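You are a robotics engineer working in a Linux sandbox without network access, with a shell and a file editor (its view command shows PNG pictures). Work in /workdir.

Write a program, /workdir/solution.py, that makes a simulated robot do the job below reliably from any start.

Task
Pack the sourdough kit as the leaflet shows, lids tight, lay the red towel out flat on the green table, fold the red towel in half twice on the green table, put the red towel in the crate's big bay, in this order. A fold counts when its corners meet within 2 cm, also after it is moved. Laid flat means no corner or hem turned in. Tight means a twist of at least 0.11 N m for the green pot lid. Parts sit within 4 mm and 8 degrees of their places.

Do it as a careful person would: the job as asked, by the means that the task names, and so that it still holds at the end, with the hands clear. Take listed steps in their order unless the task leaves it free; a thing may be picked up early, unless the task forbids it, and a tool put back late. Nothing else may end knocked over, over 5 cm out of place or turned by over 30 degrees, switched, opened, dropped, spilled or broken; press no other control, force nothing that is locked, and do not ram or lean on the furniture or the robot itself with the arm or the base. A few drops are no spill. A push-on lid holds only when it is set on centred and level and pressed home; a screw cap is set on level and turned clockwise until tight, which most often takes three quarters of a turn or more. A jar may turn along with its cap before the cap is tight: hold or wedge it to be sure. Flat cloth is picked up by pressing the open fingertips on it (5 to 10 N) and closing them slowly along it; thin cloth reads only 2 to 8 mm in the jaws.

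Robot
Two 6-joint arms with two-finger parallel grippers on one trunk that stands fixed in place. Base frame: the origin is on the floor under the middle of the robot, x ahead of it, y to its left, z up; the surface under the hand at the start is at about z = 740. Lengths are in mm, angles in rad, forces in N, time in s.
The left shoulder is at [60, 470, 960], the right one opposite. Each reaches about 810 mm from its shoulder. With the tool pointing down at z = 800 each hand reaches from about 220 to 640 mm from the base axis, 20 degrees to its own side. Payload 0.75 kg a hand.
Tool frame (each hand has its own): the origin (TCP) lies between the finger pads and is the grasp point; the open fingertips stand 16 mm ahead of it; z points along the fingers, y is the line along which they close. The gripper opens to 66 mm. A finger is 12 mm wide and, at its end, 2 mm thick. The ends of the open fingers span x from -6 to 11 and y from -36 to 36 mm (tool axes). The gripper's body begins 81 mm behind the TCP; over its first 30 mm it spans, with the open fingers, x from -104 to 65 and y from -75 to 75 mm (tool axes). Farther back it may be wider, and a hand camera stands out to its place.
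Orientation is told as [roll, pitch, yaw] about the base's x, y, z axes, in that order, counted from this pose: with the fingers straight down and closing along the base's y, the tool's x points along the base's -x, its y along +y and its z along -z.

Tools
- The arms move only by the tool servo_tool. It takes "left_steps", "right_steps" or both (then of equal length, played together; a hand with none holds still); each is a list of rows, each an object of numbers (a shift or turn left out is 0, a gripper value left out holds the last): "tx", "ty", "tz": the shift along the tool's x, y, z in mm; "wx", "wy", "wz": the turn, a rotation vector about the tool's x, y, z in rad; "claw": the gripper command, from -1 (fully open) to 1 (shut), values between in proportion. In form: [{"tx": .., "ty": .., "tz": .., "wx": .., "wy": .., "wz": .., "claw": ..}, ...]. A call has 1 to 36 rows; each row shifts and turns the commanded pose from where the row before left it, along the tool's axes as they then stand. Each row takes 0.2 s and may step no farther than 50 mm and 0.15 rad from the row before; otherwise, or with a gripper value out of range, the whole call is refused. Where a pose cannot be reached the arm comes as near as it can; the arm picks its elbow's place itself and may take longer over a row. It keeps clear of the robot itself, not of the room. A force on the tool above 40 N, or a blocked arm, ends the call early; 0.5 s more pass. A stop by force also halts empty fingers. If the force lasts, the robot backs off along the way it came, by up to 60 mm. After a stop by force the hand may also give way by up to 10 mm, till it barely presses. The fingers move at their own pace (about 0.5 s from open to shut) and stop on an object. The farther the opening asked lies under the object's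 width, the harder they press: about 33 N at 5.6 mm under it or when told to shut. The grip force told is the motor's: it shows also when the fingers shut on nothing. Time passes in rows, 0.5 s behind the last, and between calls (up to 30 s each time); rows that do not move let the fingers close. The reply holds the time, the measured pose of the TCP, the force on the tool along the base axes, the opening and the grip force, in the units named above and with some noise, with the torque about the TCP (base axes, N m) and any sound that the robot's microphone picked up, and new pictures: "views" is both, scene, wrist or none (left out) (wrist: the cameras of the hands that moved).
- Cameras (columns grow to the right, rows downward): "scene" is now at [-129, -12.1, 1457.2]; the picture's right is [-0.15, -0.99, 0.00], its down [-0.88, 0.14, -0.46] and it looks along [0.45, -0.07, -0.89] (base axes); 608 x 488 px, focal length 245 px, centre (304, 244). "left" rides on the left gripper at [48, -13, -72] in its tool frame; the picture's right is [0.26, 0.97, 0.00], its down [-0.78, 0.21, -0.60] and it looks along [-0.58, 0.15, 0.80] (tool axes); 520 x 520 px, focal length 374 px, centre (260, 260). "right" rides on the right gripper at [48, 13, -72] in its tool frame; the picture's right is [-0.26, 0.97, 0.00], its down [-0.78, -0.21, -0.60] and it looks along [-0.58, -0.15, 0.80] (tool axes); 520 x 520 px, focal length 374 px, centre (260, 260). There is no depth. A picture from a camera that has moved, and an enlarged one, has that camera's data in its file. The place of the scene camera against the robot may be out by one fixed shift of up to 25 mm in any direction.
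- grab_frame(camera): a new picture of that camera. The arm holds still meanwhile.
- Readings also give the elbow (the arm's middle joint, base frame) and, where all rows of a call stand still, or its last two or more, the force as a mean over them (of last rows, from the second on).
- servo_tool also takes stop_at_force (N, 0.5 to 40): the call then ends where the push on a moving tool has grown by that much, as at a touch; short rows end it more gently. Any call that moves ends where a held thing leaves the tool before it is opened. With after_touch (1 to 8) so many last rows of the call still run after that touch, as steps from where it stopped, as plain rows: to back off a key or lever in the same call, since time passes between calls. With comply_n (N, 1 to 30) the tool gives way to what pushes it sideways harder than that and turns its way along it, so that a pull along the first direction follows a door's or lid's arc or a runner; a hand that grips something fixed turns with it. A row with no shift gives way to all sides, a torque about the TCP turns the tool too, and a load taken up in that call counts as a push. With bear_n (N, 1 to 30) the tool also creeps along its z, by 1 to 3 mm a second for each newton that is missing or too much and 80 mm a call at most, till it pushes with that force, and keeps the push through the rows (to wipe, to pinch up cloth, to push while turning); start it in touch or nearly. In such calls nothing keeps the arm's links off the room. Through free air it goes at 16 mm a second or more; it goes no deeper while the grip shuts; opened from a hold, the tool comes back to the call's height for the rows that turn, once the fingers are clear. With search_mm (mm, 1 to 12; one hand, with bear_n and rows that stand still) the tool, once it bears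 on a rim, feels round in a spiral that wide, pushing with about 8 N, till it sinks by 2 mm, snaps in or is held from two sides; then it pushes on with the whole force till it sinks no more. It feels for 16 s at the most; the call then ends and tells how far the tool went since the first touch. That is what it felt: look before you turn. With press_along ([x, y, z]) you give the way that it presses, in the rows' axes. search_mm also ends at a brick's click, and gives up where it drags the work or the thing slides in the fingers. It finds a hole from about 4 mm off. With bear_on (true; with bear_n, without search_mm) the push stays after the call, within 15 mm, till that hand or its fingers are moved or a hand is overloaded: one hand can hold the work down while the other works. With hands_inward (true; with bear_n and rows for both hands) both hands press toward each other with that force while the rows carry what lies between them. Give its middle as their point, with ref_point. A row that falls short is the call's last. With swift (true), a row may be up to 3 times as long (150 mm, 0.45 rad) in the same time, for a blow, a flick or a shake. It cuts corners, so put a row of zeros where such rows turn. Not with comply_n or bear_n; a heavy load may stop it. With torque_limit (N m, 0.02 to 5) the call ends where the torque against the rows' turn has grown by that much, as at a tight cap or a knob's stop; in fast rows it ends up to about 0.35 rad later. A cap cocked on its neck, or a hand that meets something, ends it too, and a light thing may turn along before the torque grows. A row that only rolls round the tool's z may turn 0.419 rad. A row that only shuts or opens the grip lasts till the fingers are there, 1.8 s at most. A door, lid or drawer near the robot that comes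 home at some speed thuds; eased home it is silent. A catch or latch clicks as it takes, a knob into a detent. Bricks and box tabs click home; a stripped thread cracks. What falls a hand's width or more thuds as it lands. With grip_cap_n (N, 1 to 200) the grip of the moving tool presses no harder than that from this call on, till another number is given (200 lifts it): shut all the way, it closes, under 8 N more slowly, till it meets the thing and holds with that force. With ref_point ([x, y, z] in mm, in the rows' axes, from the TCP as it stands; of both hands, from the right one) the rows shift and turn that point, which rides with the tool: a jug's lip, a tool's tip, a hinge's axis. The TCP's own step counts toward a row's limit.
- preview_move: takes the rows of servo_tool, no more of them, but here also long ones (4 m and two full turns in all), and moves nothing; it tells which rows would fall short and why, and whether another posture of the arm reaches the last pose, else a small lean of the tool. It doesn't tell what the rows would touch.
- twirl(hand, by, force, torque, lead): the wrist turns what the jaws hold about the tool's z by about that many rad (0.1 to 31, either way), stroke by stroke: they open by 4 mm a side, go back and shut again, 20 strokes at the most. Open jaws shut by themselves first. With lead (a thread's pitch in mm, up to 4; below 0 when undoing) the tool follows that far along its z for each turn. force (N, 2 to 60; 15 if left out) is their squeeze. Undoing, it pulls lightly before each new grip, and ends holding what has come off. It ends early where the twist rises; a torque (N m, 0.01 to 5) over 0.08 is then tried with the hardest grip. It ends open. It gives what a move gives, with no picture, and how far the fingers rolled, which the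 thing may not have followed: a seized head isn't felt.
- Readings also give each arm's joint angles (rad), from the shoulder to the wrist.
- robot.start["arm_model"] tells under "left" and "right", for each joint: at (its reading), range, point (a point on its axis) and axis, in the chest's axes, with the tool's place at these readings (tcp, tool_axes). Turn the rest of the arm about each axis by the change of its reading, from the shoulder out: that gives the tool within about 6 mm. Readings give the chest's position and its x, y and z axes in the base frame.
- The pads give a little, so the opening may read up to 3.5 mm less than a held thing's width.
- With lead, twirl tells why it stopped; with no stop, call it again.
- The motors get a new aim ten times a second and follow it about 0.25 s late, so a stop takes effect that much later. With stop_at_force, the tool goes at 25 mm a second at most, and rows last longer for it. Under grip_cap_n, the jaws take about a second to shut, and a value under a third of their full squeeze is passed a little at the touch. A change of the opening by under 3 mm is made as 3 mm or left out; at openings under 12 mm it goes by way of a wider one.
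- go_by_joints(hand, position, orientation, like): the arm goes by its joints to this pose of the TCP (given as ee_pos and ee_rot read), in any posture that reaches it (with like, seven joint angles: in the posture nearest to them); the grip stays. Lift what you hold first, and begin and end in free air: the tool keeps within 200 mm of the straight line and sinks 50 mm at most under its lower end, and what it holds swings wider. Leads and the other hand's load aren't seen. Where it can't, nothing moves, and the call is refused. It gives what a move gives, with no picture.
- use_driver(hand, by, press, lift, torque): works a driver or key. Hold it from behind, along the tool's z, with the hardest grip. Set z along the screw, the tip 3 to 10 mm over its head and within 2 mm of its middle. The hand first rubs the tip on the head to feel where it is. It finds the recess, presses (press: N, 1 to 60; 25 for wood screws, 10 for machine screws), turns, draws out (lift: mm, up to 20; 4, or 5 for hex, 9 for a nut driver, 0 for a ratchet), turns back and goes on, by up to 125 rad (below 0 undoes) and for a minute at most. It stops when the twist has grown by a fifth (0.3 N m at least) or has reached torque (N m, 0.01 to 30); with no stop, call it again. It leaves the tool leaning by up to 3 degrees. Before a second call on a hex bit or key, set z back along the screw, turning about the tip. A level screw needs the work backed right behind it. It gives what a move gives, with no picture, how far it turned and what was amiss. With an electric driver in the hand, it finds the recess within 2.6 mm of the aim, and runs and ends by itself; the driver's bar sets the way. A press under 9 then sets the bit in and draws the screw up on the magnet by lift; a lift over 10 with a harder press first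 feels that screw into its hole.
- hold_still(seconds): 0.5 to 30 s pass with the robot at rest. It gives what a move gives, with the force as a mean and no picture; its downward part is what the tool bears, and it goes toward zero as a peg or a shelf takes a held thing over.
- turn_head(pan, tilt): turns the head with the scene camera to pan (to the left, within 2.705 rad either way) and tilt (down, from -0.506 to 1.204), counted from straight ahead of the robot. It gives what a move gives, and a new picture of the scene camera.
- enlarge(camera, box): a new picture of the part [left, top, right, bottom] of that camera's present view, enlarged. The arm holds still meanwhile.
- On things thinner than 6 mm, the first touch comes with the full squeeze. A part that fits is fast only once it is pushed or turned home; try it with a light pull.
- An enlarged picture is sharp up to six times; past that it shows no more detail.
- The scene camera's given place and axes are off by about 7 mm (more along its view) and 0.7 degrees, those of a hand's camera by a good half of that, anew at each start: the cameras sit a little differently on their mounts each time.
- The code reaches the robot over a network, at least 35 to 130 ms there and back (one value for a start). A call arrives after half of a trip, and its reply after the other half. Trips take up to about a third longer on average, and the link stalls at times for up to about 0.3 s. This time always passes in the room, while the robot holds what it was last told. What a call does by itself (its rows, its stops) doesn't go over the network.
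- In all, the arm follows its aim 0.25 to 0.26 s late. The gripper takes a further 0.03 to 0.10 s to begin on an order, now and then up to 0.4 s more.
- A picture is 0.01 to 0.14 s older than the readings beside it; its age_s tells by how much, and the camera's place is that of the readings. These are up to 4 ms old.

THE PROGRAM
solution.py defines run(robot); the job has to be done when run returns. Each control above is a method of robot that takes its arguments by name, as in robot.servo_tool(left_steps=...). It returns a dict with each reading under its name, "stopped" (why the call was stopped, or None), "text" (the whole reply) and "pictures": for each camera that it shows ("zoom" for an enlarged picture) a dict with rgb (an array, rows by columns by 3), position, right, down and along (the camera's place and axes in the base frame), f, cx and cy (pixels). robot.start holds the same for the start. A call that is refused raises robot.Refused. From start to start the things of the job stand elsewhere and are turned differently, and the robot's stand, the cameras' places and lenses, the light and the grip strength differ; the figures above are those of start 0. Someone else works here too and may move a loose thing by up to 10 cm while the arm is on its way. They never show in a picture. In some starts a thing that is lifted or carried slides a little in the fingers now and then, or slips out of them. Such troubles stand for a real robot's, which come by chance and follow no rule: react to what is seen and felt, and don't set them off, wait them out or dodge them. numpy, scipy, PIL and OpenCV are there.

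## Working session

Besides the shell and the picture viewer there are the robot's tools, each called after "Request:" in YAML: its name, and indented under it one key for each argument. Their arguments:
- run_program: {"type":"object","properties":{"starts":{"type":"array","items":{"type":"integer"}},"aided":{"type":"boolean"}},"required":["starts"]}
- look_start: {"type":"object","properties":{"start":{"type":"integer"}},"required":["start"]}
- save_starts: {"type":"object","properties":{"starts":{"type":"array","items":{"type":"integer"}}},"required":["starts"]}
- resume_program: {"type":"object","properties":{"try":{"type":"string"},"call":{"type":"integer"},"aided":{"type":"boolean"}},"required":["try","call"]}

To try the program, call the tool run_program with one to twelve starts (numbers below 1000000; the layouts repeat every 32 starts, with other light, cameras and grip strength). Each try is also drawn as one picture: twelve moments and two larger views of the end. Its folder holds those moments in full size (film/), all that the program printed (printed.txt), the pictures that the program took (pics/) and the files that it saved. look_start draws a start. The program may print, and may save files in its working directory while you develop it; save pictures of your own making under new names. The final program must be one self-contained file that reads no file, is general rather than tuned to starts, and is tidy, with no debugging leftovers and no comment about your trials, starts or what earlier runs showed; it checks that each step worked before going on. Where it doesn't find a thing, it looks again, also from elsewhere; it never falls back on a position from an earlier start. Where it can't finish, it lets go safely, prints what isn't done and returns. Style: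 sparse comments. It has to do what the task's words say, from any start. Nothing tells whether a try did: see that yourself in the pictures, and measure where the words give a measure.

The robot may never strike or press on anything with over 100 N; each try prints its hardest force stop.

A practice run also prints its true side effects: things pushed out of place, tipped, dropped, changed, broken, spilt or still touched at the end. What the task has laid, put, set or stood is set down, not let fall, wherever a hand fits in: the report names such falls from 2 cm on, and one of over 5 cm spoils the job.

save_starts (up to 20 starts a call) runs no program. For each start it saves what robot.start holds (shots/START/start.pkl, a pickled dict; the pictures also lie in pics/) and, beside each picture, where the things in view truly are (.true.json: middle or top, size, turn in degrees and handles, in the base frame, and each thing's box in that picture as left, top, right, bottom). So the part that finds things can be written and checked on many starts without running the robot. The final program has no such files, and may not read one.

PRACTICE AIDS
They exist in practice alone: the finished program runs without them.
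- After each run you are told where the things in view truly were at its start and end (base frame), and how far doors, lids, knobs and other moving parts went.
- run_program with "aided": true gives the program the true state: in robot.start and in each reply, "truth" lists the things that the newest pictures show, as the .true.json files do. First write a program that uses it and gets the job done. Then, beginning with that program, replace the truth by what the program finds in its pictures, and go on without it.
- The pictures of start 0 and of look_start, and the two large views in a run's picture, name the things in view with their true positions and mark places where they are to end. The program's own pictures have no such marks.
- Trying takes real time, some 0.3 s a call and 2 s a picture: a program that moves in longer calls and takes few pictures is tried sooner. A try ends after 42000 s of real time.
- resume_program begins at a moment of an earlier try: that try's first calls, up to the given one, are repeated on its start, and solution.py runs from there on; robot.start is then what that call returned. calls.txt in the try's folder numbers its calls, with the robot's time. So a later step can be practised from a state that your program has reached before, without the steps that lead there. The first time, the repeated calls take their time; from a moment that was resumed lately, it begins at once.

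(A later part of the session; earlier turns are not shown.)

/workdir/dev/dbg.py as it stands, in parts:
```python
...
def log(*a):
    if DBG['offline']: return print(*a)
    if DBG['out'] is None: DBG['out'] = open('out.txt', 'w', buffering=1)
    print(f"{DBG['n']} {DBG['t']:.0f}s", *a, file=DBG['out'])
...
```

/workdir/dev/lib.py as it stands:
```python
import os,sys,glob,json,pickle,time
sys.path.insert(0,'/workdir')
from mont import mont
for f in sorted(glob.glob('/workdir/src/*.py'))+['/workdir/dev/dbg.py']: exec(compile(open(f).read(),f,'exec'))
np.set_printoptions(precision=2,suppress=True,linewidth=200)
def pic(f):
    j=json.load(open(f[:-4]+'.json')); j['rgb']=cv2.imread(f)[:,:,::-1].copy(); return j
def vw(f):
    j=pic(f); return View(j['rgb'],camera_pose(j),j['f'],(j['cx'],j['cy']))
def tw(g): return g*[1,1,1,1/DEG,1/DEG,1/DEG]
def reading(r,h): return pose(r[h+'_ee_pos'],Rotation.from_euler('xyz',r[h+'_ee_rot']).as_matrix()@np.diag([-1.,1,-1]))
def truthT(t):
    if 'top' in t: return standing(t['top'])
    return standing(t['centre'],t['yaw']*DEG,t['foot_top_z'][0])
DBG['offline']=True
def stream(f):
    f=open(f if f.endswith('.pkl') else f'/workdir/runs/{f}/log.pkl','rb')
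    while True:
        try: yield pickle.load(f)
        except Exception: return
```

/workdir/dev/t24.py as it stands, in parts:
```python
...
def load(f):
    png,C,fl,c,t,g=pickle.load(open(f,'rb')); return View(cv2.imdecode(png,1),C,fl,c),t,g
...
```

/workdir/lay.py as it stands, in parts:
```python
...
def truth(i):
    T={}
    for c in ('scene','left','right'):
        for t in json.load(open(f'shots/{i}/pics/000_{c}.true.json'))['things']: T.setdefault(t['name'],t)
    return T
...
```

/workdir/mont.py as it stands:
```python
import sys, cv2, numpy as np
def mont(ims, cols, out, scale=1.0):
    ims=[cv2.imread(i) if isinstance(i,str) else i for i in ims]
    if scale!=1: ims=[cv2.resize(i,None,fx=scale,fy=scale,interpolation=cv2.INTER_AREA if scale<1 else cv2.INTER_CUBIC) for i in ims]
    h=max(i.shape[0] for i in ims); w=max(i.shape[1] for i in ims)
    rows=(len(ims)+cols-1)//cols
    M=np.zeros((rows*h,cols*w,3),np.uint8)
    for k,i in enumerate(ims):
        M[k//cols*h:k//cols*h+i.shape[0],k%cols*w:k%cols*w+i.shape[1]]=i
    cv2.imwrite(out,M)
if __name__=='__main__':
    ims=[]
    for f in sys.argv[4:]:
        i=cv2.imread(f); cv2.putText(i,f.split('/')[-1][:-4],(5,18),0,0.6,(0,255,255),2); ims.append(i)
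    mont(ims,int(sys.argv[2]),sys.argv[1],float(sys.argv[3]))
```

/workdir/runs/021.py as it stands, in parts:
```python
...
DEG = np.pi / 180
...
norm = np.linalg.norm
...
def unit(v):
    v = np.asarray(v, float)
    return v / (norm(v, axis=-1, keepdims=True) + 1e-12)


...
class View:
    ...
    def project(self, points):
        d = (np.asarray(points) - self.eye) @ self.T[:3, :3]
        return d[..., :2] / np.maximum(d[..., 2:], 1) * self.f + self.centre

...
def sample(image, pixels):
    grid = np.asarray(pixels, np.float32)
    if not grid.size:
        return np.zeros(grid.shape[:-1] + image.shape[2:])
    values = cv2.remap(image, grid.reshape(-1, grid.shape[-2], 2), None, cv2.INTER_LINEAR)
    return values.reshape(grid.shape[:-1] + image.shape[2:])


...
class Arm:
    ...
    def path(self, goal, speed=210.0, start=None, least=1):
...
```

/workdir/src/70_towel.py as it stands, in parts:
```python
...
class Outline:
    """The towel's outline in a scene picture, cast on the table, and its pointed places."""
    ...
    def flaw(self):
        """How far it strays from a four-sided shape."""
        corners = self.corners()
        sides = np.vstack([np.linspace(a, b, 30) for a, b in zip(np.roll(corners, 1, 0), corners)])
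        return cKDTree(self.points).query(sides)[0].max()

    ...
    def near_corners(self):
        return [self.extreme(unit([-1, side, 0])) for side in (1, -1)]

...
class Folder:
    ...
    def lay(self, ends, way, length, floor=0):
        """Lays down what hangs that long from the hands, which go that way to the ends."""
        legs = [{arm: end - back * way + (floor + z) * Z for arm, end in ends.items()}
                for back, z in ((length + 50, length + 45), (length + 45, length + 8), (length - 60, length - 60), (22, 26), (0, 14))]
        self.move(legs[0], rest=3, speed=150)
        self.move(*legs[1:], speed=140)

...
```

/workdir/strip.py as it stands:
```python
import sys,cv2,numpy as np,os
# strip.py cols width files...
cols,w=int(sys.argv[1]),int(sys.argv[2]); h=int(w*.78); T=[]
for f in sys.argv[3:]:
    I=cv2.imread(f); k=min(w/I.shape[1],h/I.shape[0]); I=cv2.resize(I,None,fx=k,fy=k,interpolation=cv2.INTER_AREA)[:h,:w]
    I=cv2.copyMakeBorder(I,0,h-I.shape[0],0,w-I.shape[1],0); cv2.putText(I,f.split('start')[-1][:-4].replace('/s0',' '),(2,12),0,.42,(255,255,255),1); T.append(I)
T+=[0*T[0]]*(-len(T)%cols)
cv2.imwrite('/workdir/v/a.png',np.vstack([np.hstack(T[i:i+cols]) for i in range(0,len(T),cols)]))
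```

```bash
cd /workdir && cat > dev/t26.py <<'EOF'
__name__='x'
exec(open('/workdir/dev/t13.py').read())
for i in range(32):
    T=lay.truth(i); c=T['sourdough kit crate']; r=T.get('scraper rest') or T.get('small bowl scraper'); t=T['red towel']
    lf=[v for k,v in T.items() if 'leaf' in k]
    print(i,'table',np.int32(T.get('green table',{'top':[0,0]})['top'][:2]),'crate',np.int32(c['centre'][:2]),int(c['yaw']),'rest',np.int32(r['centre'][:2]),int(r['yaw']),'towel',np.int32(t['centre'][:2]),np.int32(np.ptp(t['corners'],axis=0)[:2]),[np.int32(l['centre']) for l in lf])
print(list(T))
EOF
python3 dev/t26.py; cat lay.py | head -30
```

```text
0 table [600 -70] crate [ 567 -420] -146 rest [411 307] -72 towel [414 -28] [258 191] []
1 table [550  80] crate [ 490 -236] -83 rest [391 368] -114 towel [380  82] [255 169] [array([765, 449, 873], dtype=int32)]
2 table [600 -20] crate [ 601 -340] -119 rest [533 440] -112 towel [410 -37] [272 168] []
3 table [ 600 -120] crate [ 553 -454] -15 rest [324 230] -57 towel [ 430 -118] [255 169] []
4 table [550  30] crate [ 527 -310] -172 rest [417 414] -104 towel [380  32] [255 168] []
5 table [ 550 -170] crate [ 478 -492] -89 rest [353 211] -56 towel [ 356 -183] [269 163] [array([736, 170, 873], dtype=int32)]
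6 table [ 600 -120] crate [ 605 -438] -94 rest [394 300] -69 towel [ 413 -109] [261 167] []
7 table [550 -70] crate [ 543 -442] 74 rest [456 287] -89 towel [341 -98] [263 147] []
8 table [550 -70] crate [ 599 -342] 177 rest [402 276] -67 towel [380 -68] [255 168] []
9 table [ 600 -120] crate [ 528 -401] 94 rest [410 321] -72 towel [ 430 -118] [255 169] []
10 table [600  80] crate [ 568 -272] 57 rest [305 435] -86 towel [406  58] [266 189] []
11 table [650  30] crate [ 723 -288] -143 rest [498 305] -110 towel [480  32] [255 168] [array([789, 355, 873], dtype=int32)]
12 table [ 600 -120] crate [ 555 -440] -128 rest [551 275] -101 towel [ 430 -118] [255 168] []
13 table [ 550 -170] crate [ 489 -499] -168 rest [282 192] -91 towel [ 403 -146] [249 162] []
14 table [600  30] crate [ 533 -249] 106 rest [498 427] -117 towel [431  15] [255 174] []
15 table [ 600 -220] crate [ 576 -568] 106 rest [455 130] -101 towel [ 420 -238] [252 188] []
16 table [650  30] crate [ 492 -316] 167 rest [368 425] -100 towel [480  32] [255 169] []
17 table [600 -20] crate [ 538 -290] -88 rest [474 306] -65 towel [430 -18] [255 169] []
18 table [600 -20] crate [ 505 -374] 69 rest [485 344] -111 towel [430 -18] [255 169] []
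19 table [600  80] crate [ 523 -243] -8 rest [409 494] -111 towel [401  97] [262 200] []
20 table [600 -70] crate [ 578 -406] 146 rest [429 330] -83 towel [430 -68] [255 169] []
21 table [ 600 -120] crate [ 516 -483] 97 rest [315 175] -107 towel [ 430 -118] [255 169] []
22 table [ 550 -170] crate [ 525 -515] 180 rest [353 123] -84 towel [ 388 -181] [266 145] []
23 table [600 -20] crate [ 525 -359] -53 rest [478 302] -93 towel [473  12] [244 187] []
24 table [600  80] crate [ 583 -329] -77 rest [409 360] -108 towel [457  50] [264 168] []
25 table [600  30] crate [ 510 -326] 10 rest [444 366] -104 towel [422  44] [236 200] []
26 table [550  30] crate [ 566 -245] -86 rest [405 389] -120 towel [380  32] [255 169] [array([786, 374, 873], dtype=int32)]
27 table [0 0] crate [ 485 -457] 26 rest [453 281] -114 towel [413 -84] [272 160] []
28 table [600 -20] crate [ 545 -294] -95 rest [411 329] -84 towel [430 -18] [255 169] []
29 table [550  30] crate [ 492 -303] -151 rest [349 444] -103 towel [395  41] [250 149] []
30 table [600 -20] crate [ 599 -340] -115 rest [368 295] -87 towel [430 -18] [255 169] []
31 table [ 550 -170] crate [ 455 -521] 167 rest [365 225] -53 towel [ 370 -145] [244 186] []
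['sourdough kit crate', 'starter pot', 'flour pot', 'seed pot', 'salt pot', 'round flour brush', 'small bowl scraper', 'green pot lid', 'yellow pot lid', 'purple pot lid', 'blue pot lid', 'red towel', 'green table', "crate's big bay", 'scraper rest']
import json,numpy as np,pickle
def truth(i):
    T={}
    for c in ('scene','left','right'):
        for t in json.load(open(f'shots/{i}/pics/000_{c}.true.json'))['things']: T.setdefault(t['name'],t)
    return T
if __name__=='__main__':
  for i in range(32):
    T=truth(i)
    c=T['sourdough kit crate']; w=T['red towel']; l=T.get('sourdough kit leaflet',{})
    a=np.radians(c['yaw']); ey=np.array([-np.sin(a),np.cos(a)])
    hole=np.array(c['centre'][:2])-140*ey
    print(i,'crate',c['centre'],c['yaw'],'holes',hole.round(),'dL',np.linalg.norm(hole-[60,470]).round(),'dR',np.linalg.norm(hole-[60,-470]).round(),'towel',w['centre'],w['top_z'],w['lies_open'],(np.array(w['own_corners'])-w['centre'])[:,:2].tolist(),'leaf',l.get('centre'),l.get('yaw'))
  for i in range(32):
    T=truth(i)
    print(i,[(n.split()[0][:4]+n.split()[-1][:1],*map(int,t['centre'][:2])) for n,t in T.items() if 'pot' in n or 'brush' in n or 'bowl' in n], T['small bowl scraper']['yaw'])
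  print(set(n for i in range(32) for n in truth(i)))
```

```bash
cd /workdir && ls runs | tr '\n' ' '; ls runs/014_start3 | head -80 | tr '\n' ' '
```

```text
003_start15 004_start0 005_start0 005_start14 005_start5 006_start1 006_start11 006_start15 006_start23 006_start24 006_start3 006_start5 006_start8 007_start14 007_start17 008_start12 008_start2 008_start3 008_start6 009_start2 010_start12 010_start2 010_start6 011_start2 011_start6 012_start2 012_start6 013.py 013_start0 013_start12 013_start2 013_start6 014.py 014_start0 014_start10 014_start11 014_start15 014_start22 014_start25 014_start3 014_start8 015.py 015_start0 015_start10 015_start11 015_start15 015_start22 015_start25 015_start8 016_start22 017_start22 018_start22 019.py 019_start0 019_start1 019_start10 019_start2 019_start22 019_start4 019_start5 019_start8 020_start4 021.py 021_start0 021_start1 021_start10 021_start11 021_start15 021_start2 021_start22 021_start25 021_start3 021_start4 021_start5 021_start8 022_start1 023_start1 024_start10 calls.txt d0010_survey.jpg d0012_left.jpg d0013_right.jpg d0015_left.jpg d0016_right.jpg d0018_left.jpg d0019_right.jpg d0021_left.jpg d0022_right.jpg d0025_right.jpg d0042_survey.jpg d0045_left.jpg d0055_blade.jpg d0064_blade.jpg d0068_right.jpg d0069_blade.jpg d0094_survey.jpg d0097_left.jpg d0115_survey.jpg d0119_left.jpg d0135_survey.jpg d0139_left.jpg d0155_survey.jpg d0159_left.jpg d0174_survey.jpg d0180_survey.jpg d0186_survey.jpg d0189_left.jpg d0205_survey.jpg d0209_left.jpg d0224_survey.jpg d0227_left.jpg d0230_left.jpg d0245_survey.jpg d0248_left.jpg d0251_left.jpg d0268_survey.jpg d0271_left.jpg d0287_survey.jpg d0291_left.jpg d0307_survey.jpg d0310_left.jpg d0327_survey.jpg d0331_left.jpg d0334_left.jpg d0351_survey.jpg d0357_survey.jpg d0363_survey.jpg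 d0369_survey.jpg d0375_survey.jpg d0381_survey.jpg d0385_left.jpg d0388_left.jpg d0404_survey.jpg d0408_left.jpg d0411_left.jpg d0426_survey.jpg d0432_survey.jpg d0438_survey.jpg d0444_survey.jpg d0450_survey.jpg d0456_survey.jpg d0460_right.jpg d0476_survey.jpg d0480_right.jpg d0496_survey.jpg film film.png log.pkl out.txt pics printed.txt solution.py 
```

```bash
cd /workdir && python3 strip.py 2 900 runs/014_start3/d0010_survey.jpg runs/014_start3/d0115_survey.jpg runs/014_start11/d0010_survey.jpg $(ls runs/014_start11/d*survey.jpg | tail -1) $(ls runs/014_start22/d*survey.jpg | tail -1) $(ls runs/014_start10/d*survey.jpg | tail -1); for s in 0 3 8 10 11 15 22 25; do echo == $s; grep -E "TROUBLE|^.* drag |END" runs/014_start$s/out.txt | cut -c1-200 | head -8; done
```

```text
== 0
22 25s drag [ 487.2 -498.6  777.7] [ 58.2 -47.2   0.   -0.   -0.   12.9] 30.019711848987814 0 crate to [ 613.7 -440.4  740. ]
157 208s TROUBLE the green pot slipped out of the fingers
683 863s END ['scraper', 'brush', 'green pot', 'yellow pot', 'purple pot', 'blue pot', 'green lid', 'yellow lid', 'purple lid', 'blue lid']
== 3
22 25s drag [ 446.8 -419.1  777.7] [ 69.2 115.6   0.    0.   -0.  -22.6] 57.858916188616924 0 crate to [ 600.3 -396.5  740. ]
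106 144s TROUBLE the brush slipped out of the fingers
126 168s TROUBLE the brush slipped out of the fingers
146 191s TROUBLE the brush slipped out of the fingers
165 214s TROUBLE the fingers missed the brush
174 222s TROUBLE no hand can take the brush
180 222s TROUBLE no hand can take the brush
196 248s TROUBLE the fingers missed the brush
== 8
22 25s drag [ 459.1 -428.5  777.7] [-178.7    0.2    0.     0.    -0.   -17.1] 134.35652687632614 0 crate to [ 426.6 -389.7  740. ]
105 131s TROUBLE the brush is no longer where it was
666 812s END ['scraper', 'brush', 'green pot', 'yellow pot', 'purple pot', 'blue pot', 'green lid', 'yellow lid', 'purple lid', 'blue lid']
== 10
22 24s drag [ 532.2 -399.4  777.7] [-135.1   -0.1    0.    -0.    -0.   -17.6] 129.91912253275973 13.650827081213844 crate to [ 471.2 -295.4  740. ]
561 709s TROUBLE the fingers missed the purple lid
708 886s END ['scraper', 'brush', 'green pot', 'yellow pot', 'purple pot', 'blue pot', 'green lid', 'yellow lid', 'purple lid', 'blue lid']
== 11
22 26s drag [ 592.5 -339.5  777.7] [-225.4   -0.2    0.    -0.     0.   -18.1] 192.46947293783748 44.94429068162199 crate to [ 492.8 -325.3  740. ]
42 51s drag [ 376.3 -384.7  777.7] [-78.9  68.1   0.    0.    0.  -17.5] 41.19209249654403 0 crate to [ 420.8 -298.7  740. ]
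186 268s TROUBLE no hand can take the green pot
195 276s TROUBLE no hand can take the green pot
201 276s TROUBLE no hand can take the green pot
207 276s TROUBLE no hand can take the green pot
213 276s TROUBLE no hand can take the green pot
219 276s TROUBLE no hand can take the green pot
== 15
22 22s drag [ 363.4 -554.3  777.7] [-126.4  105.9    0.     0.     0.   -13.2] 146.61449186094274 0 crate to [ 433.7 -520.2  740. ]
198 232s TROUBLE the crate keeps moving
258 286s TROUBLE the crate keeps moving
652 768s TROUBLE the fingers do not pass the blue lid
697 817s END ['scraper', 'brush', 'green pot', 'yellow pot', 'purple pot', 'blue pot', 'green lid', 'yellow lid', 'purple lid', 'blue lid']
== 22
22 26s drag [ 398.1 -590.9  777.7] [-103.1   87.8    0.    -0.    -0.   -23. ] 50.57896591006693 0 crate to [ 445.  -466.7  740. ]
662 800s TROUBLE the blue lid is no longer where it was
743 906s END ['scraper', 'brush', 'green pot', 'yellow pot', 'purple pot', 'blue pot', 'green lid', 'yellow lid', 'purple lid', 'blue lid']
== 25
22 24s drag [ 364.8 -265.   777.7] [152.4 123.3   0.   -0.   -0.  -34.3] 57.135073526531414 0 crate to [ 590.5 -277.5  740. ]
115 167s TROUBLE the brush is no longer where it was
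249 331s TROUBLE the yellow pot slipped out of the fingers
730 908s END ['scraper', 'brush', 'green pot', 'yellow pot', 'purple pot', 'blue pot', 'green lid', 'yellow lid', 'purple lid', 'blue lid']
```

View /workdir/v/a.png

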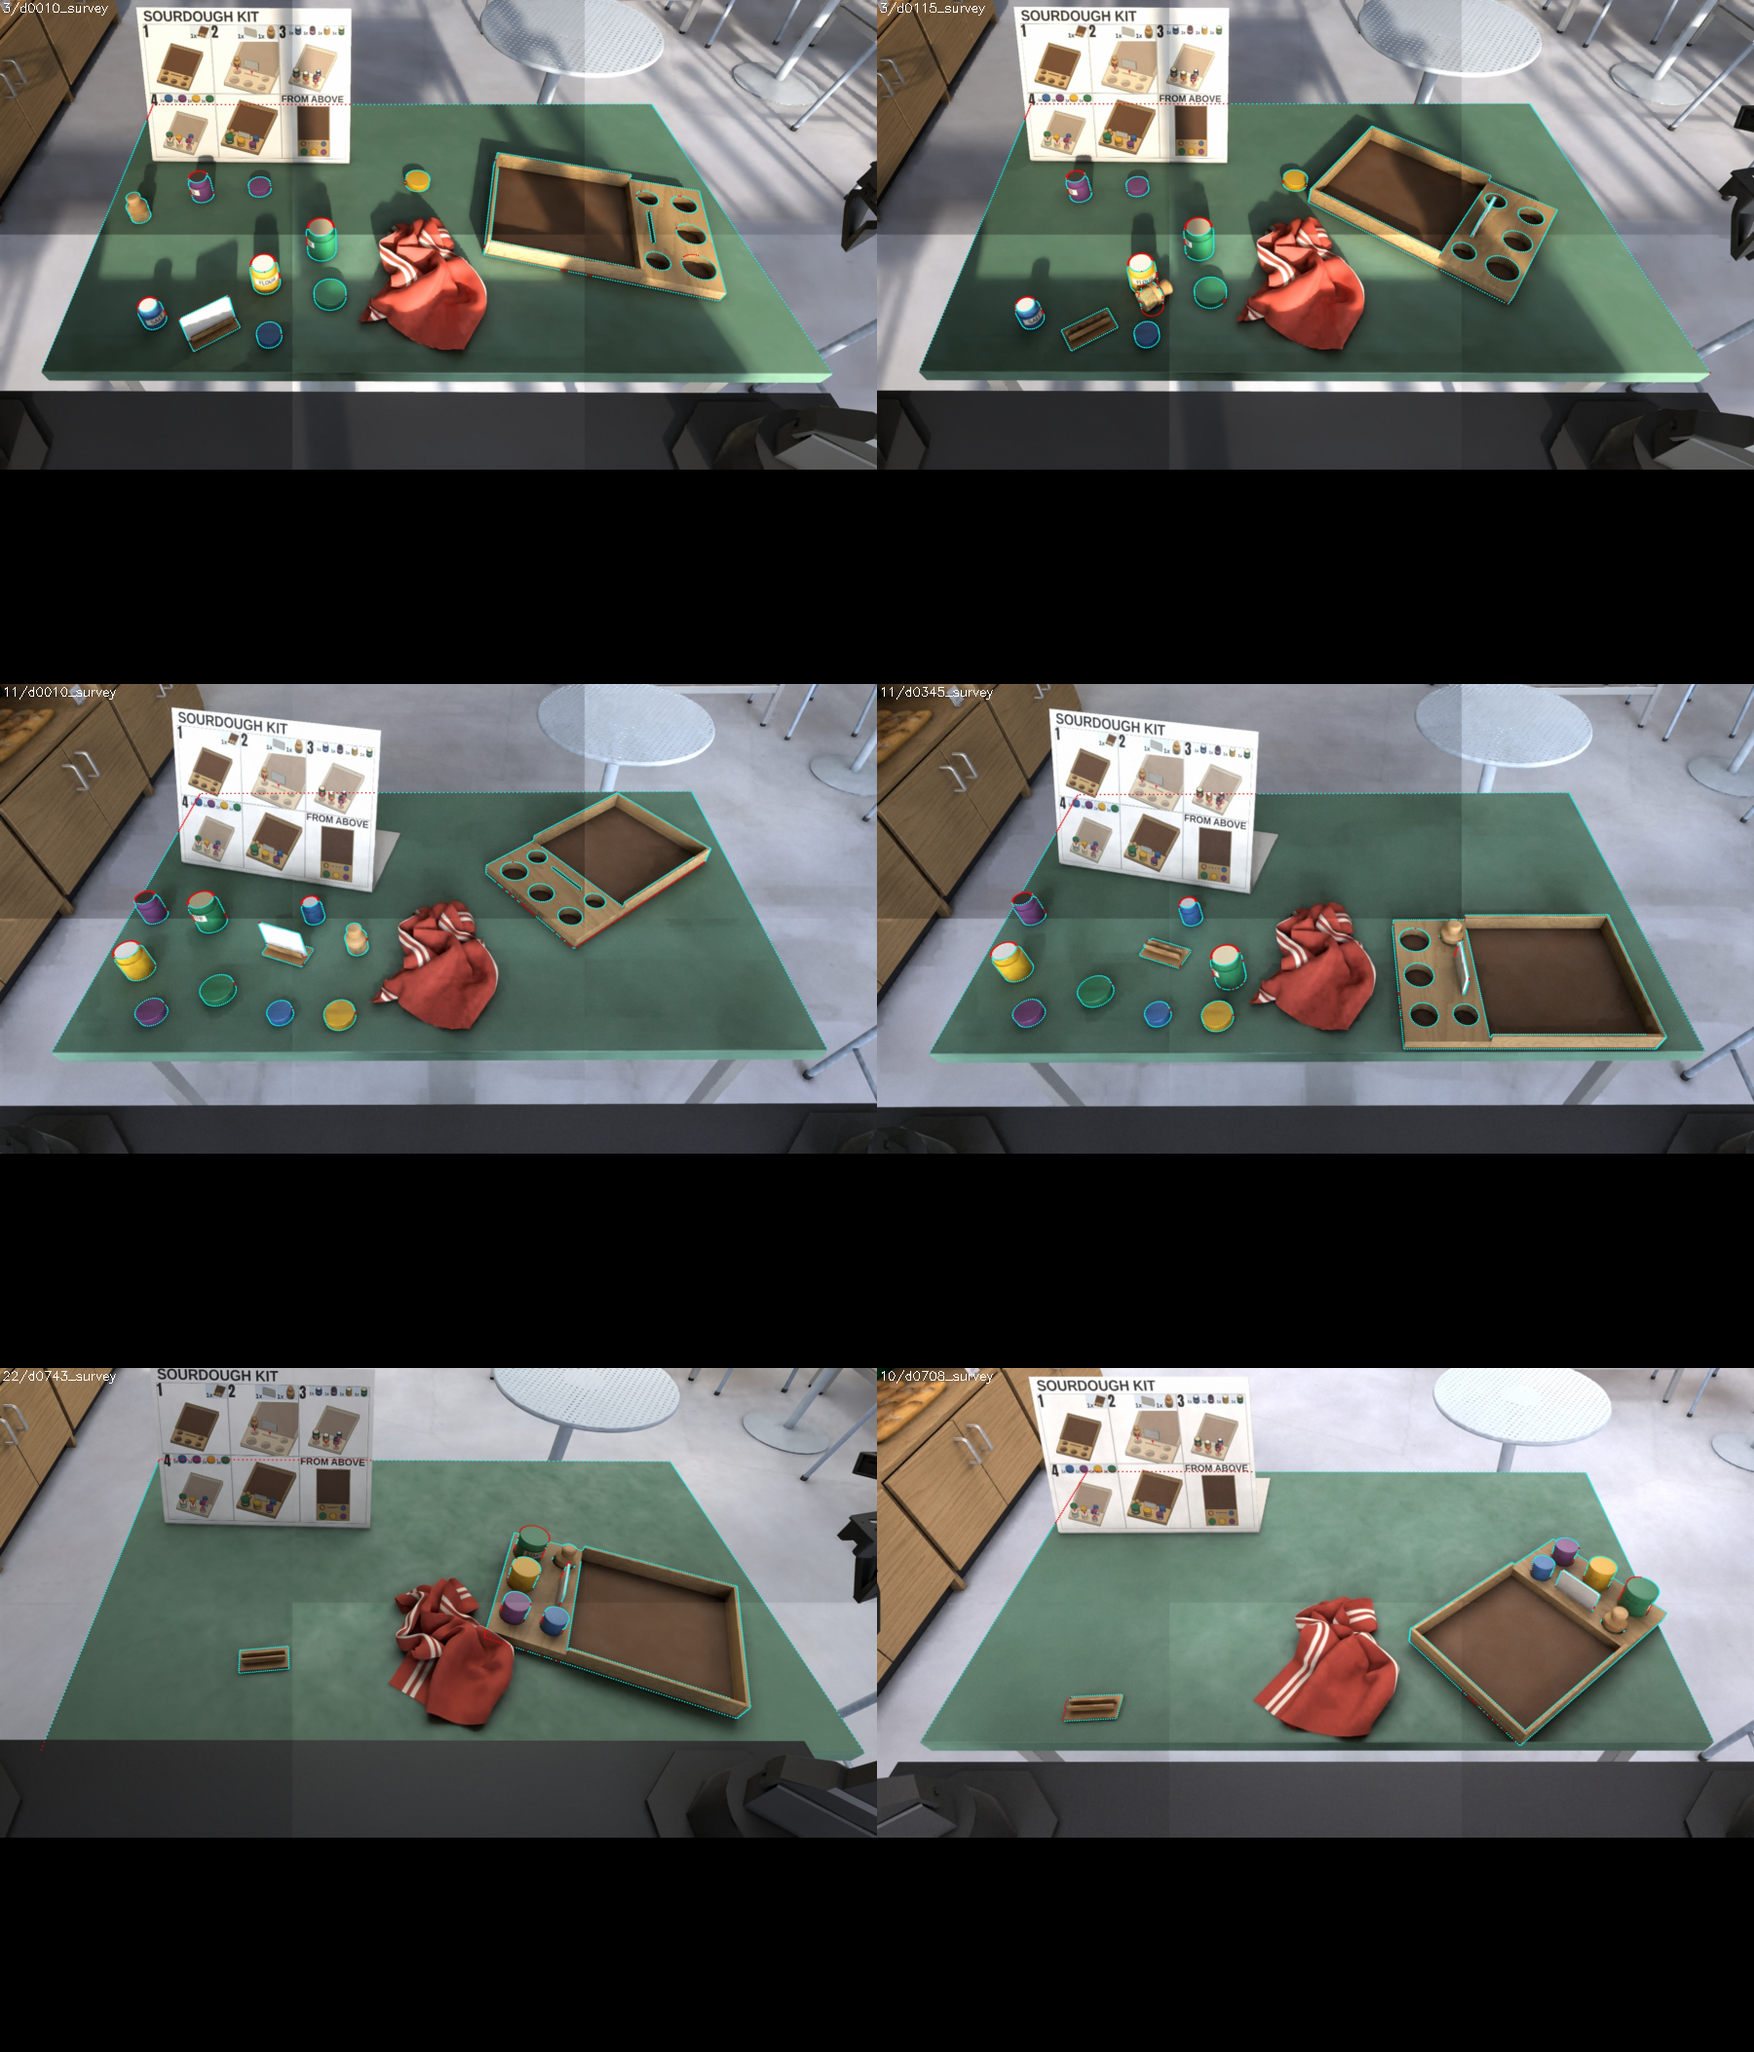

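```bash
cd /workdir && cat > dev/t27.py <<'EOF'
exec(open('/workdir/dev/lib.py').read())
for d in sorted(glob.glob('/workdir/runs/0*_start*')):
    if not os.path.exists(d+'/log.pkl'): continue
    prev=None; out=[]; grabs=0
    for n,e in enumerate(stream(os.path.basename(d))):
        if len(e)<3 or not isinstance(e[2],dict) or 'left_ee_pos' not in e[2]: continue
        name,k,r=e[:3]
        if prev:
            for h in ('left','right'):
                rows=k.get(h+'_steps') or []
                cl=[x['claw'] for x in rows if 'claw' in x]
                if cl and cl[-1]>.99 and r[h+'_grip_width']>1.5: grabs+=1
                if not cl and prev[h+'_grip_width']>1.5 and prev[h+'_grip_force']>10 and r[h+'_grip_width']<max(prev[h+'_grip_width']-12,.8):
                    out.append('n%d g%d t%.0f %s w%.0f %s->%s'%(n,grabs,r['time_s'],h,prev[h+'_grip_width'],np.int32(prev[h+'_ee_pos']),np.int32(r[h+'_ee_pos'])))
        prev=r
    print(os.path.basename(d),grabs,out[:2])
EOF
python3 dev/t27.py
```

```text
004_start0 0 []
005_start0 0 []
005_start14 0 []
005_start5 0 []
006_start1 0 []
006_start11 0 []
006_start15 0 []
006_start23 0 []
006_start24 0 []
006_start3 0 []
006_start5 0 []
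006_start8 0 []
007_start14 0 []
007_start17 0 []
008_start12 0 []
008_start2 0 []
008_start3 0 []
008_start6 0 []
009_start2 0 []
010_start12 8 []
010_start2 9 []
010_start6 8 ['n46 g2 t70 right w36 [315  41 797]->[318  42 865]']
011_start2 0 []
011_start6 0 []
012_start2 0 []
012_start6 0 []
013_start0 10 []
013_start12 33 []
013_start2 25 []
013_start6 6 []
014_start0 22 ['n156 g6 t208 left w51 [505 283 809]->[456 170 826]']
014_start10 24 []
014_start11 7 []
014_start15 20 []
014_start22 21 []
014_start25 23 ['n248 g9 t331 right w45 [310 -82 804]->[321 -96 871]']
014_start3 9 ['n105 g4 t144 left w36 [576 410 801]->[309  16 856]', 'n125 g5 t168 left w36 [373 128 785]->[372 132 795]']
014_start8 22 []
015_start0 15 []
015_start10 8 []
015_start11 11 []
015_start15 12 []
015_start22 16 []
015_start25 11 []
015_start8 13 ['n53 g5 t94 left w41 [512 231 783]->[511 230 872]', 'n129 g13 t237 right w2 [ 411  -37 1072]->[354 -88 884]']
016_start22 1 []
017_start22 2 []
018_start22 5 []
019_start0 14 []
019_start1 13 []
019_start10 12 []
019_start2 18 ['n222 g15 t372 left w8 [360 221 758]->[359 224 763]']
019_start22 12 []
019_start4 11 []
019_start5 16 ['n206 g14 t377 right w2 [ 263 -226  766]->[ 260 -228  878]']
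019_start8 17 []
020_start4 7 []
021_start0 22 []
021_start1 19 []
021_start10 17 []
021_start11 33 []
021_start15 29 []
021_start2 25 []
021_start22 27 []
021_start25 19 ['n49 g4 t94 right w41 [626 -43 784]->[623 -45 949]']
021_start3 21 ['n34 g2 t58 left w36 [578 410 785]->[-56 169 893]']
021_start4 22 []
021_start5 34 []
021_start8 30 ['n34 g2 t56 left w36 [555 133 784]->[255 156 962]']
022_start1 0 []
023_start1 5 []
024_start10 6 []
```

```bash
cd /workdir && cat dev/vv.py dev/t24.py dev/t25.py dev/tl.py strip.py; for s in 0 1 2 3 4 5 8 10 11 15 22 25; do echo $s $(ls runs/021_start$s/v*.pkl | wc -l); done
```

```text
import sys,pickle,cv2,numpy as np
# vv.py cols files... : crops of saved looks with the true corners
T=[]
for f in sys.argv[2:]:
    png,C,fl,c,t,g=pickle.load(open(f,'rb')); I=cv2.imdecode(png,1)[...,::-1].copy()
    P=np.array(t['own_corners'])+g; d=(P-C[:3,3])@C[:3,:3]; u=d[:,:2]/d[:,2:]*fl+c-.5
    red=(I[...,2]>1.6*I[...,1].astype(float)+10); ys,xs=np.nonzero(cv2.morphologyEx(np.uint8(red),cv2.MORPH_OPEN,np.ones((9,9))))
    x0,x1,y0,y1=max(xs.min()-25,0),xs.max()+25,max(ys.min()-25,0),ys.max()+25
    k=min(780/(x1-x0),560/(y1-y0)); J=cv2.resize(I[y0:y1,x0:x1],None,fx=k,fy=k,interpolation=cv2.INTER_CUBIC)[:560,:780]
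    for i,p in enumerate(u): q=tuple(map(int,(p-(x0,y0)+.5)*k)); cv2.circle(J,q,3,(0,255,255),1); cv2.putText(J,str(i),(q[0]+5,q[1]),0,.5,(0,255,255),1)
    J=cv2.copyMakeBorder(J,0,560-J.shape[0],0,780-J.shape[1],0); cv2.putText(J,f[5:],(2,14),0,.5,(255,255,255),1); T.append(J)
n=int(sys.argv[1]); T+=[0*T[0]]*(-len(T)%n); M=np.vstack([np.hstack(T[i:i+n]) for i in range(0,len(T),n)])
k=min(1,1600/M.shape[1]); cv2.imwrite('/workdir/v/a.png',cv2.resize(M,None,fx=k,fy=k,interpolation=cv2.INTER_AREA))
exec(open('/workdir/dev/lib.py').read())
import re
def load(f):
    png,C,fl,c,t,g=pickle.load(open(f,'rb')); return View(cv2.imdecode(png,1),C,fl,c),t,g
if __name__=='__main__':
  for d in sorted(glob.glob('runs/021_start*')):
    sp=None; print(d[9:],end=': ')
    for l in open(d+'/out.txt'):
        if ' span ' in l: sp=float(l.split()[-1])
        if 'CHECKPOINT flat' in l: break
        if 'SLANT' in l: print('LAY',end=' ')
        if 'look area' in l and sp:
            n=int(l.split()[0]); v,t,g=load(f'{d}/v{n:04d}.pkl'); o=Outline(v); a,b=o.near_corners()
            print(f'{n}[s{sp:.0f} A{o.area:.2f} x{o.points[:,0].min():.0f} h{a.point[1]-b.point[1]:.0f}]',end=' '); sp=None
    print()
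__name__='x'; exec(open('/workdir/dev/t24.py').read())
# stripe offsets on flat towels
for f in ['021_start1/v0162','021_start3/v0174','021_start5/v0291','021_start10/v0172','021_start8/v0245','021_start11/v0250']:
    v,t,g=load(f'runs/{f}.pkl'); o=Outline(v); c=o.corners()
    for a,b,w in ((c[0],c[3],X),(c[1],c[2],-X)):
        d=np.arange(-6,80,2.); P=np.linspace(a,b,22)[1:-1,None]+d[:,None]*w
        prof=sample(v.chroma[...,0].copy(),v.project(P)); 
        m=np.median(prof,0); print(f[4:12],''.join('%x'%int(np.clip(x*10+3,0,15)) for x in m), np.round((sample(o.stripes,v.project(P))*d).sum(1)/(sample(o.stripes,v.project(P)).sum(1)+1e-6)).astype(int)[::3], '%.1f'%(2*sample(o.stripes,v.project(P)).sum(1).mean()))
import sys,re,ast,numpy as np
# compact towel log
for d in sys.argv[1:]:
    print('\n==',d,end=' '); on=False; last=None; look=''
    for l in open(f'/workdir/runs/{d}/out.txt'):
        on|='origin' in l
        if not on or 'moved True' in l: continue
        n=l.split()[0]
        if 'look area' in l: look=n+' '+l.split('look')[1].split('[[')[0]
        elif 'CLOTH' in l:
            last=np.array(ast.literal_eval(re.search(r'\[\[.*\]\]',l).group()))
            if 'CLOTH  ' not in l: print('\n  ',n,l.split()[3],last[:,:2].tolist() if last[:,2].max()<790 else last.tolist(),end='')
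        elif ' pinch ' in l:
            p=np.array(re.search(r'\[(.*?)\]',l).group(1).split(),float); D=np.linalg.norm(last-p,axis=1)
            print(f"| {n}{l.split()[3][0].upper()} c{D.argmin()}@{D.min():.0f} w{l.split(']')[2].split()[0]}",end=' ')
        elif ' span ' in l: print('s%.0f'%float(l.split()[-1]),end=' ')
        elif 'CHECKPOINT hem' in l: pass
        elif 'held thing left' in l: print('LEFT',end=' ')
        else: print('\n  ',l.strip()[:110],'<',look if 'CHECK' in l else '',end=' ')
import sys,cv2,numpy as np,os
# strip.py cols width files...
cols,w=int(sys.argv[1]),int(sys.argv[2]); h=int(w*.78); T=[]
for f in sys.argv[3:]:
    I=cv2.imread(f); k=min(w/I.shape[1],h/I.shape[0]); I=cv2.resize(I,None,fx=k,fy=k,interpolation=cv2.INTER_AREA)[:h,:w]
    I=cv2.copyMakeBorder(I,0,h-I.shape[0],0,w-I.shape[1],0); cv2.putText(I,f.split('start')[-1][:-4].replace('/s0',' '),(2,12),0,.42,(255,255,255),1); T.append(I)
T+=[0*T[0]]*(-len(T)%cols)
cv2.imwrite('/workdir/v/a.png',np.vstack([np.hstack(T[i:i+cols]) for i in range(0,len(T),cols)]))
0 23
1 12
2 23
3 12
4 25
5 24
8 28
10 12
11 34
15 23
22 24
25 25
```

```bash
cd /workdir && cat > dev/t28.py <<'EOF'
__name__='x'; exec(open('/workdir/dev/t24.py').read())
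def depths(o,a,b):
    inward=unit(np.cross(b-a,Z)); d=np.arange(0,80,2.)
    P=o.points[cKDTree(o.points).query(np.linspace(a,b,16)[1:-1])[1]]
    s=sample(o.stripes,o.view.project(P[:,None]+d[:,None]*inward))
    return np.where(s.sum(1)>3,(s@d)/(s.sum(1)+1e-6),0)
for d in sorted(glob.glob('runs/021_start*')):
    print('==',d[9:])
    end=int(os.path.basename((glob.glob(d+'/ck_*flat.pkl')+['ck_9999'])[0])[3:7])
    for f in sorted(glob.glob(d+'/v*.pkl')):
        if int(f[-8:-4])>end: break
        v,t,g=load(f); o=Outline(v)
        if o.area<0.55: continue
        l,r=o.near_corners(); C=np.array(t['own_corners'])+g
        D=[norm(C[:,:2]-x.point[:2],axis=1) for x in (l,r)]
        dp=depths(o,r.point,l.point)
        print(f[-7:-4],'A%.2f'%o.area,'h%.0f'%norm(l.point-r.point),' '.join('%d@%.0f/%.0f'%(x.argmin(),x.min(),y.angle/DEG) for x,y in zip(D,(l,r))),''.join('%x'%int(x/5+.5) for x in dp),'f%.0f'%o.flaw() if o.area>.9 else '')
EOF
python3 dev/t28.py
```

```text
== start0
158 A0.78 h334 1@47/120 2@1/87 77777777776678 
163 A0.78 h334 1@47/118 2@1/86 77777777777778 
195 A0.73 h376 0@4/75 3@26/121 37877777777766 
201 A0.71 h380 0@4/75 3@28/117 37877777777766 
235 A0.86 h345 1@38/134 2@1/94 77777777777777 
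240 A0.86 h346 1@37/136 2@1/94 77777777777777 
271 A0.90 h391 0@2/94 3@16/131 57777777777777 
277 A0.90 h391 0@2/93 3@16/130 57777777777777 
== start1
141 A0.65 h392 2@2/86 1@3/89 76777777777777 
146 A0.68 h392 2@2/87 1@5/89 76777777777777 
162 A1.01 h393 2@2/86 1@3/92 77677777777777 f5
== start10
152 A0.91 h390 3@1/91 0@1/88 77777777777777 f24
157 A0.88 h390 3@1/90 0@1/88 77777777777777 
172 A1.03 h398 3@3/85 0@1/88 77777777777777 f7
== start11
105 A0.63 h189 2@144/131 1@12/108 00760742123456 
107 A0.63 h188 2@144/132 1@12/107 00760752113456 
142 A0.77 h344 3@1/94 0@37/180 98777777777777 
148 A0.76 h348 3@2/93 0@33/180 98777777777777 
182 A0.69 h368 2@25/75 1@33/107 32344566652122 
188 A0.58 h360 2@26/74 1@26/101 32444666642122 
204 A0.89 h388 2@27/85 1@24/103 32222111122222 
206 A0.89 h388 2@27/85 1@24/103 32222111122222 
217 A0.71 h380 3@2/101 0@2/90 77777777777776 
223 A0.67 h387 3@11/106 0@1/90 77777777777776 
233 A0.70 h394 3@13/110 0@2/97 77777777777776 
250 A1.00 h387 3@13/115 0@1/81 76667666777666 f15
252 A1.00 h387 3@13/115 0@1/81 76667666777666 f15
263 A0.84 h357 2@13/103 1@2/97 67777777777764 
268 A0.86 h358 2@14/101 1@1/96 67777777777764 
283 A0.96 h365 2@14/98 1@26/98 34444455655554 f15
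285 A0.96 h365 2@14/98 1@25/98 34444455655554 f15
295 A0.95 h369 2@11/129 1@27/124 32433333331222 f19
306 A0.92 h372 2@6/135 1@31/127 02202333221220 f18
318 A0.67 h398 3@23/120 0@24/92 22222222222222 
324 A0.64 h399 3@22/121 0@26/90 22222222222221 
338 A0.79 h402 3@80/87 0@27/59 10000000000000 
340 A0.79 h402 3@80/87 0@27/58 00000000000000 
== start15
299 A0.79 h350 1@2/102 2@17/107 77777855667777 
304 A0.81 h363 1@2/101 2@14/97 77777645666777 
== start2
173 A0.61 h205 3@0/83 2@119/180 00000000000580 
179 A0.55 h190 3@0/80 2@128/180 00000000000440 
193 A0.79 h293 1@66/129 2@1/86 77777777666557 
199 A0.75 h344 1@18/138 2@1/85 77777766555765 
== start22
170 A0.81 h351 2@1/89 3@1/92 79000000000080 
176 A0.81 h349 2@1/89 3@1/91 60000000000090 
213 A0.80 h382 2@1/83 1@0/86 78777777777777 
218 A0.80 h384 2@1/81 1@0/87 68777777777777 
311 A0.61 h333 1@4/89 2@2/58 99777777777776 
317 A0.64 h331 1@3/87 2@2/57 97777777777676 
== start25
142 A0.55 h297 0@2/90 1@48/87 50000000000040 
157 A0.64 h311 3@44/121 2@2/87 05000000000370 
162 A0.64 h312 3@45/121 2@1/86 07000000000360 
== start3
152 A0.77 h382 0@1/89 3@1/84 77777777777777 
158 A0.73 h382 0@2/90 3@2/84 77777777777777 
174 A1.02 h396 0@0/83 3@1/91 77777777777777 f7
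== start4
211 A0.72 h350 2@1/85 3@1/85 180000000000a1 
217 A0.70 h351 2@2/86 3@1/87 190000000000a0 
252 A0.62 h268 3@118/131 0@3/95 77777777777777 
257 A0.66 h266 3@118/131 0@3/96 67777777777777 
303 A0.56 h304 3@10/180 2@2/85 04000000000000 
309 A0.57 h182 3@116/180 2@0/86 05000000000000 
319 A0.58 h322 3@25/80 2@1/82 08000000000000 
== start5
236 A0.85 h393 3@1/89 0@1/88 77777777777777 
241 A0.87 h394 3@2/90 0@3/88 77777777777777 
257 A0.94 h358 3@24/99 0@2/89 77777777777777 f17
259 A0.94 h358 3@24/99 0@2/89 77777777777777 f17
271 A0.83 h388 2@4/92 1@3/90 77777777777777 
277 A0.86 h388 2@4/92 1@3/90 76777777777777 
291 A1.01 h392 2@1/87 1@3/89 67777777777777 f7
== start8
154 A0.88 h395 0@1/88 3@0/86 77777777777777 
159 A0.91 h394 0@1/88 3@0/85 77777777777777 f6
174 A1.00 h392 0@1/90 3@3/113 67777777767777 f14
176 A1.00 h392 0@1/90 3@3/113 67777777767777 f14
187 A0.86 h384 1@14/123 2@0/97 77777777777677 
192 A0.89 h386 1@15/123 2@0/97 77777777777777 
225 A0.88 h392 0@1/93 3@2/90 77777766777777 
230 A0.90 h392 0@2/92 3@1/90 77777765777777 
245 A1.01 h394 0@1/93 3@1/91 77777764777777 f16
247 A1.01 h394 0@0/93 3@1/91 77777764777777 f17
259 A0.82 h373 1@31/129 2@26/91 22222114677653 
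264 A0.83 h374 1@31/129 2@26/94 22222124677653 
300 A0.74 h304 0@3/75 3@34/180 22576557778806 
306 A0.67 h315 0@2/76 3@40/140 02276557778876 
331 A0.57 h231 0@99/180 3@4/79 76777777777777 
345 A0.69 h369 1@15/120 2@13/78 44478997777676 
350 A0.77 h370 1@15/121 2@13/81 44478997777666 
367 A0.88 h382 1@14/111 2@11/93 57777777777777 
```

```bash
cd /workdir && python3 dev/vv.py 4 runs/021_start0/v{0163,0201,0240,0277}.pkl runs/021_start5/v{0241,0257,0277,0291}.pkl runs/021_start8/v{0174,0245}.pkl runs/021_start11/v0250.pkl runs/021_start15/v0304.pkl && python3 dev/tl.py 021_start0 021_start5 | cut -c1-700; for f in 0/v0163 0/v0201 0/v0240 0/v0277 5/v0241 5/v0257 5/v0277 5/v0291 8/v0174 8/v0245 11/v0250 15/v0304; do python3 -c "
import pickle,numpy as np;t=pickle.load(open('runs/021_start$f.pkl','rb'))[4];print('$f',np.array(t['own_corners'])[:,2]-740,t['lies_open'],t['top_z'])"; done
```

```text
== 021_start0 
   87 178s origin [268.  66. 740.] [np.int64(45), np.int64(0), np.int64(90)] (0, 0, 6) <  | 94L c3@26 w2.5 | 106R c1@9 w4.0 s336 | 127L c0@48 w2.2 s269 | 147R c3@43 w2.2 s330 | 167L c1@28 w2.2 s425 | 186R c0@29 w2.5 s299 | 205L c0@44 w2.5 s487 | 227R c3@46 w2.9 s358 | 244L c1@10 w2.2 s407 | 262R c2@45 w2.2 s302 | 281L c0@40 w2.2 s476 
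   300 578s   ! servo_tool {'right hand out of reach, approached as far as the arm can': 'row 5 (row 5: joint 2 a <  | 302R c3@25 w1.8 
   302 581s TROUBLE the towel does not lie flat <  
== 021_start5 
   103 210s origin [268.  30. 740.] [np.int64(0), np.int64(90), np.int64(45)] (0, 0, 6) <  | 110R c3@37 w2.6 
   121 245s   ! servo_tool {'left hand out of reach, approached as far as the arm can': 'row 5 (row 5: joint 2 at <  | 123L c1@27 w2.3 s333 
   141 281s   ! servo_tool {'right hand out of reach, approached as far as the arm can': 'row 3 (row 3: joint 2 a <  | 143R c0@55 w0.0 
   153 304s   ! servo_tool {'right hand out of reach, approached as far as the arm can': 'row 3 (row 3: joint 2 a <  | 155R c0@79 w0.0 
   165 327s   ! servo_tool {'right hand out of reach, approached as far as the arm can': 'row 2 (row 2: joint 2 a <  | 167R c2@92 w0.0 
   171 341s TROUBLE the fingers miss the towel <  
   184 365s   ! servo_tool {'right hand out of reach, approached as far as the arm can': 'row 3 (row 3: joint 2 a <  | 186R c3@6 w3.0 s250 | 204L c2@22 w3.0 s333 | 227R c1@30 w2.6 s351 
   239 465s SLANT 0 <  | 245L c3@24 w2.6 | 245R c0@35 w2.3 s307 | 264L c3@7 w8.2 | 264R c0@30 w2.6 s319 
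   275 532s SLANT 90 <  | 281L c2@23 w2.6 | 281R c1@27 w2.6 s356 
   291 564s CHECKPOINT flat < 291  area 1.011 flaw 6.7 [392.6 346.6 393.7 355.8]  | 297L c2@167 w2.3 | 297R c1@164 w2.3 s365 
   302 laidA [[492, -168], [467, -174], [479, 222], [481, 217]]
   304 hung [[512, -172], [483, -173], [495, 217], [522, 205]]
   306 laidB [[491, -171], [468, -175], [481, 221], [482, 216]]
   309 607s CHECKPOINT fold1 < 293  area 1.011 flaw 6.7 [392.6 346.6 393.6 355.8]  | 316L c3@208 w2.6 
   320 laidA [[479, 89], [456, 127], [471, 156], [467, 168]]
   322 hung [[462, 124], [435, 152], [452, 160], [457, 186]]
   324 laidB [[476, 61], [455, 131], [479, 151], [477, 165]]
   327 651s CHECKPOINT fold2 < 311  area 0.508 flaw 8.3 [395.9 181.4 393.7 171.1]  
   333 660s   ! servo_tool {'right hand out of reach, approached as far as the arm can': 'row 6 (row 6: joint 2 a <  | 335R c0@100 w8.2 
   335 662s stow 0.05693535975950681 [ 0. -1.  0.] [ 528.6 -529.9  745. ] <  
   337 carry [[503, -3, 810], [472, 23, 866], [495, 39, 869], [483, 60, 873]]
   340 bay [[614, -413], [564, -422], [604, -387], [601, -382]]
   345 681s   TRUE crate [478.0, -492.0, 758.0] tilt 0 yaw -89.0 est-true [ 0.6 -1.5  0. ] tilt 0.0 yaw -89.2 {} <  
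0/v0163 [ 7.  2.  1. 14.] 0.74 786.0
0/v0201 [ 3. 11. 44.  1.] 0.64 808.0
0/v0240 [14.  1.  1.  4.] 0.84 774.0
0/v0277 [ 1.  2. 31.  1.] 0.82 803.0
5/v0241 [ 4.  9. 13.  1.] 0.84 767.0
5/v0257 [3. 1. 1. 1.] 0.91 763.0
5/v0277 [6. 8. 7. 6.] 0.82 768.0
5/v0291 [ 1.  8.  1. 19.] 0.99 759.0
8/v0174 [ 1. 13.  9.  6.] 0.97 759.0
8/v0245 [ 3.  8. 15.  1.] 0.99 755.0
11/v0250 [ 1.  9. 14. 13.] 0.97 761.0
15/v0304 [ 2.  1.  1. 13.] 0.79 773.0
```

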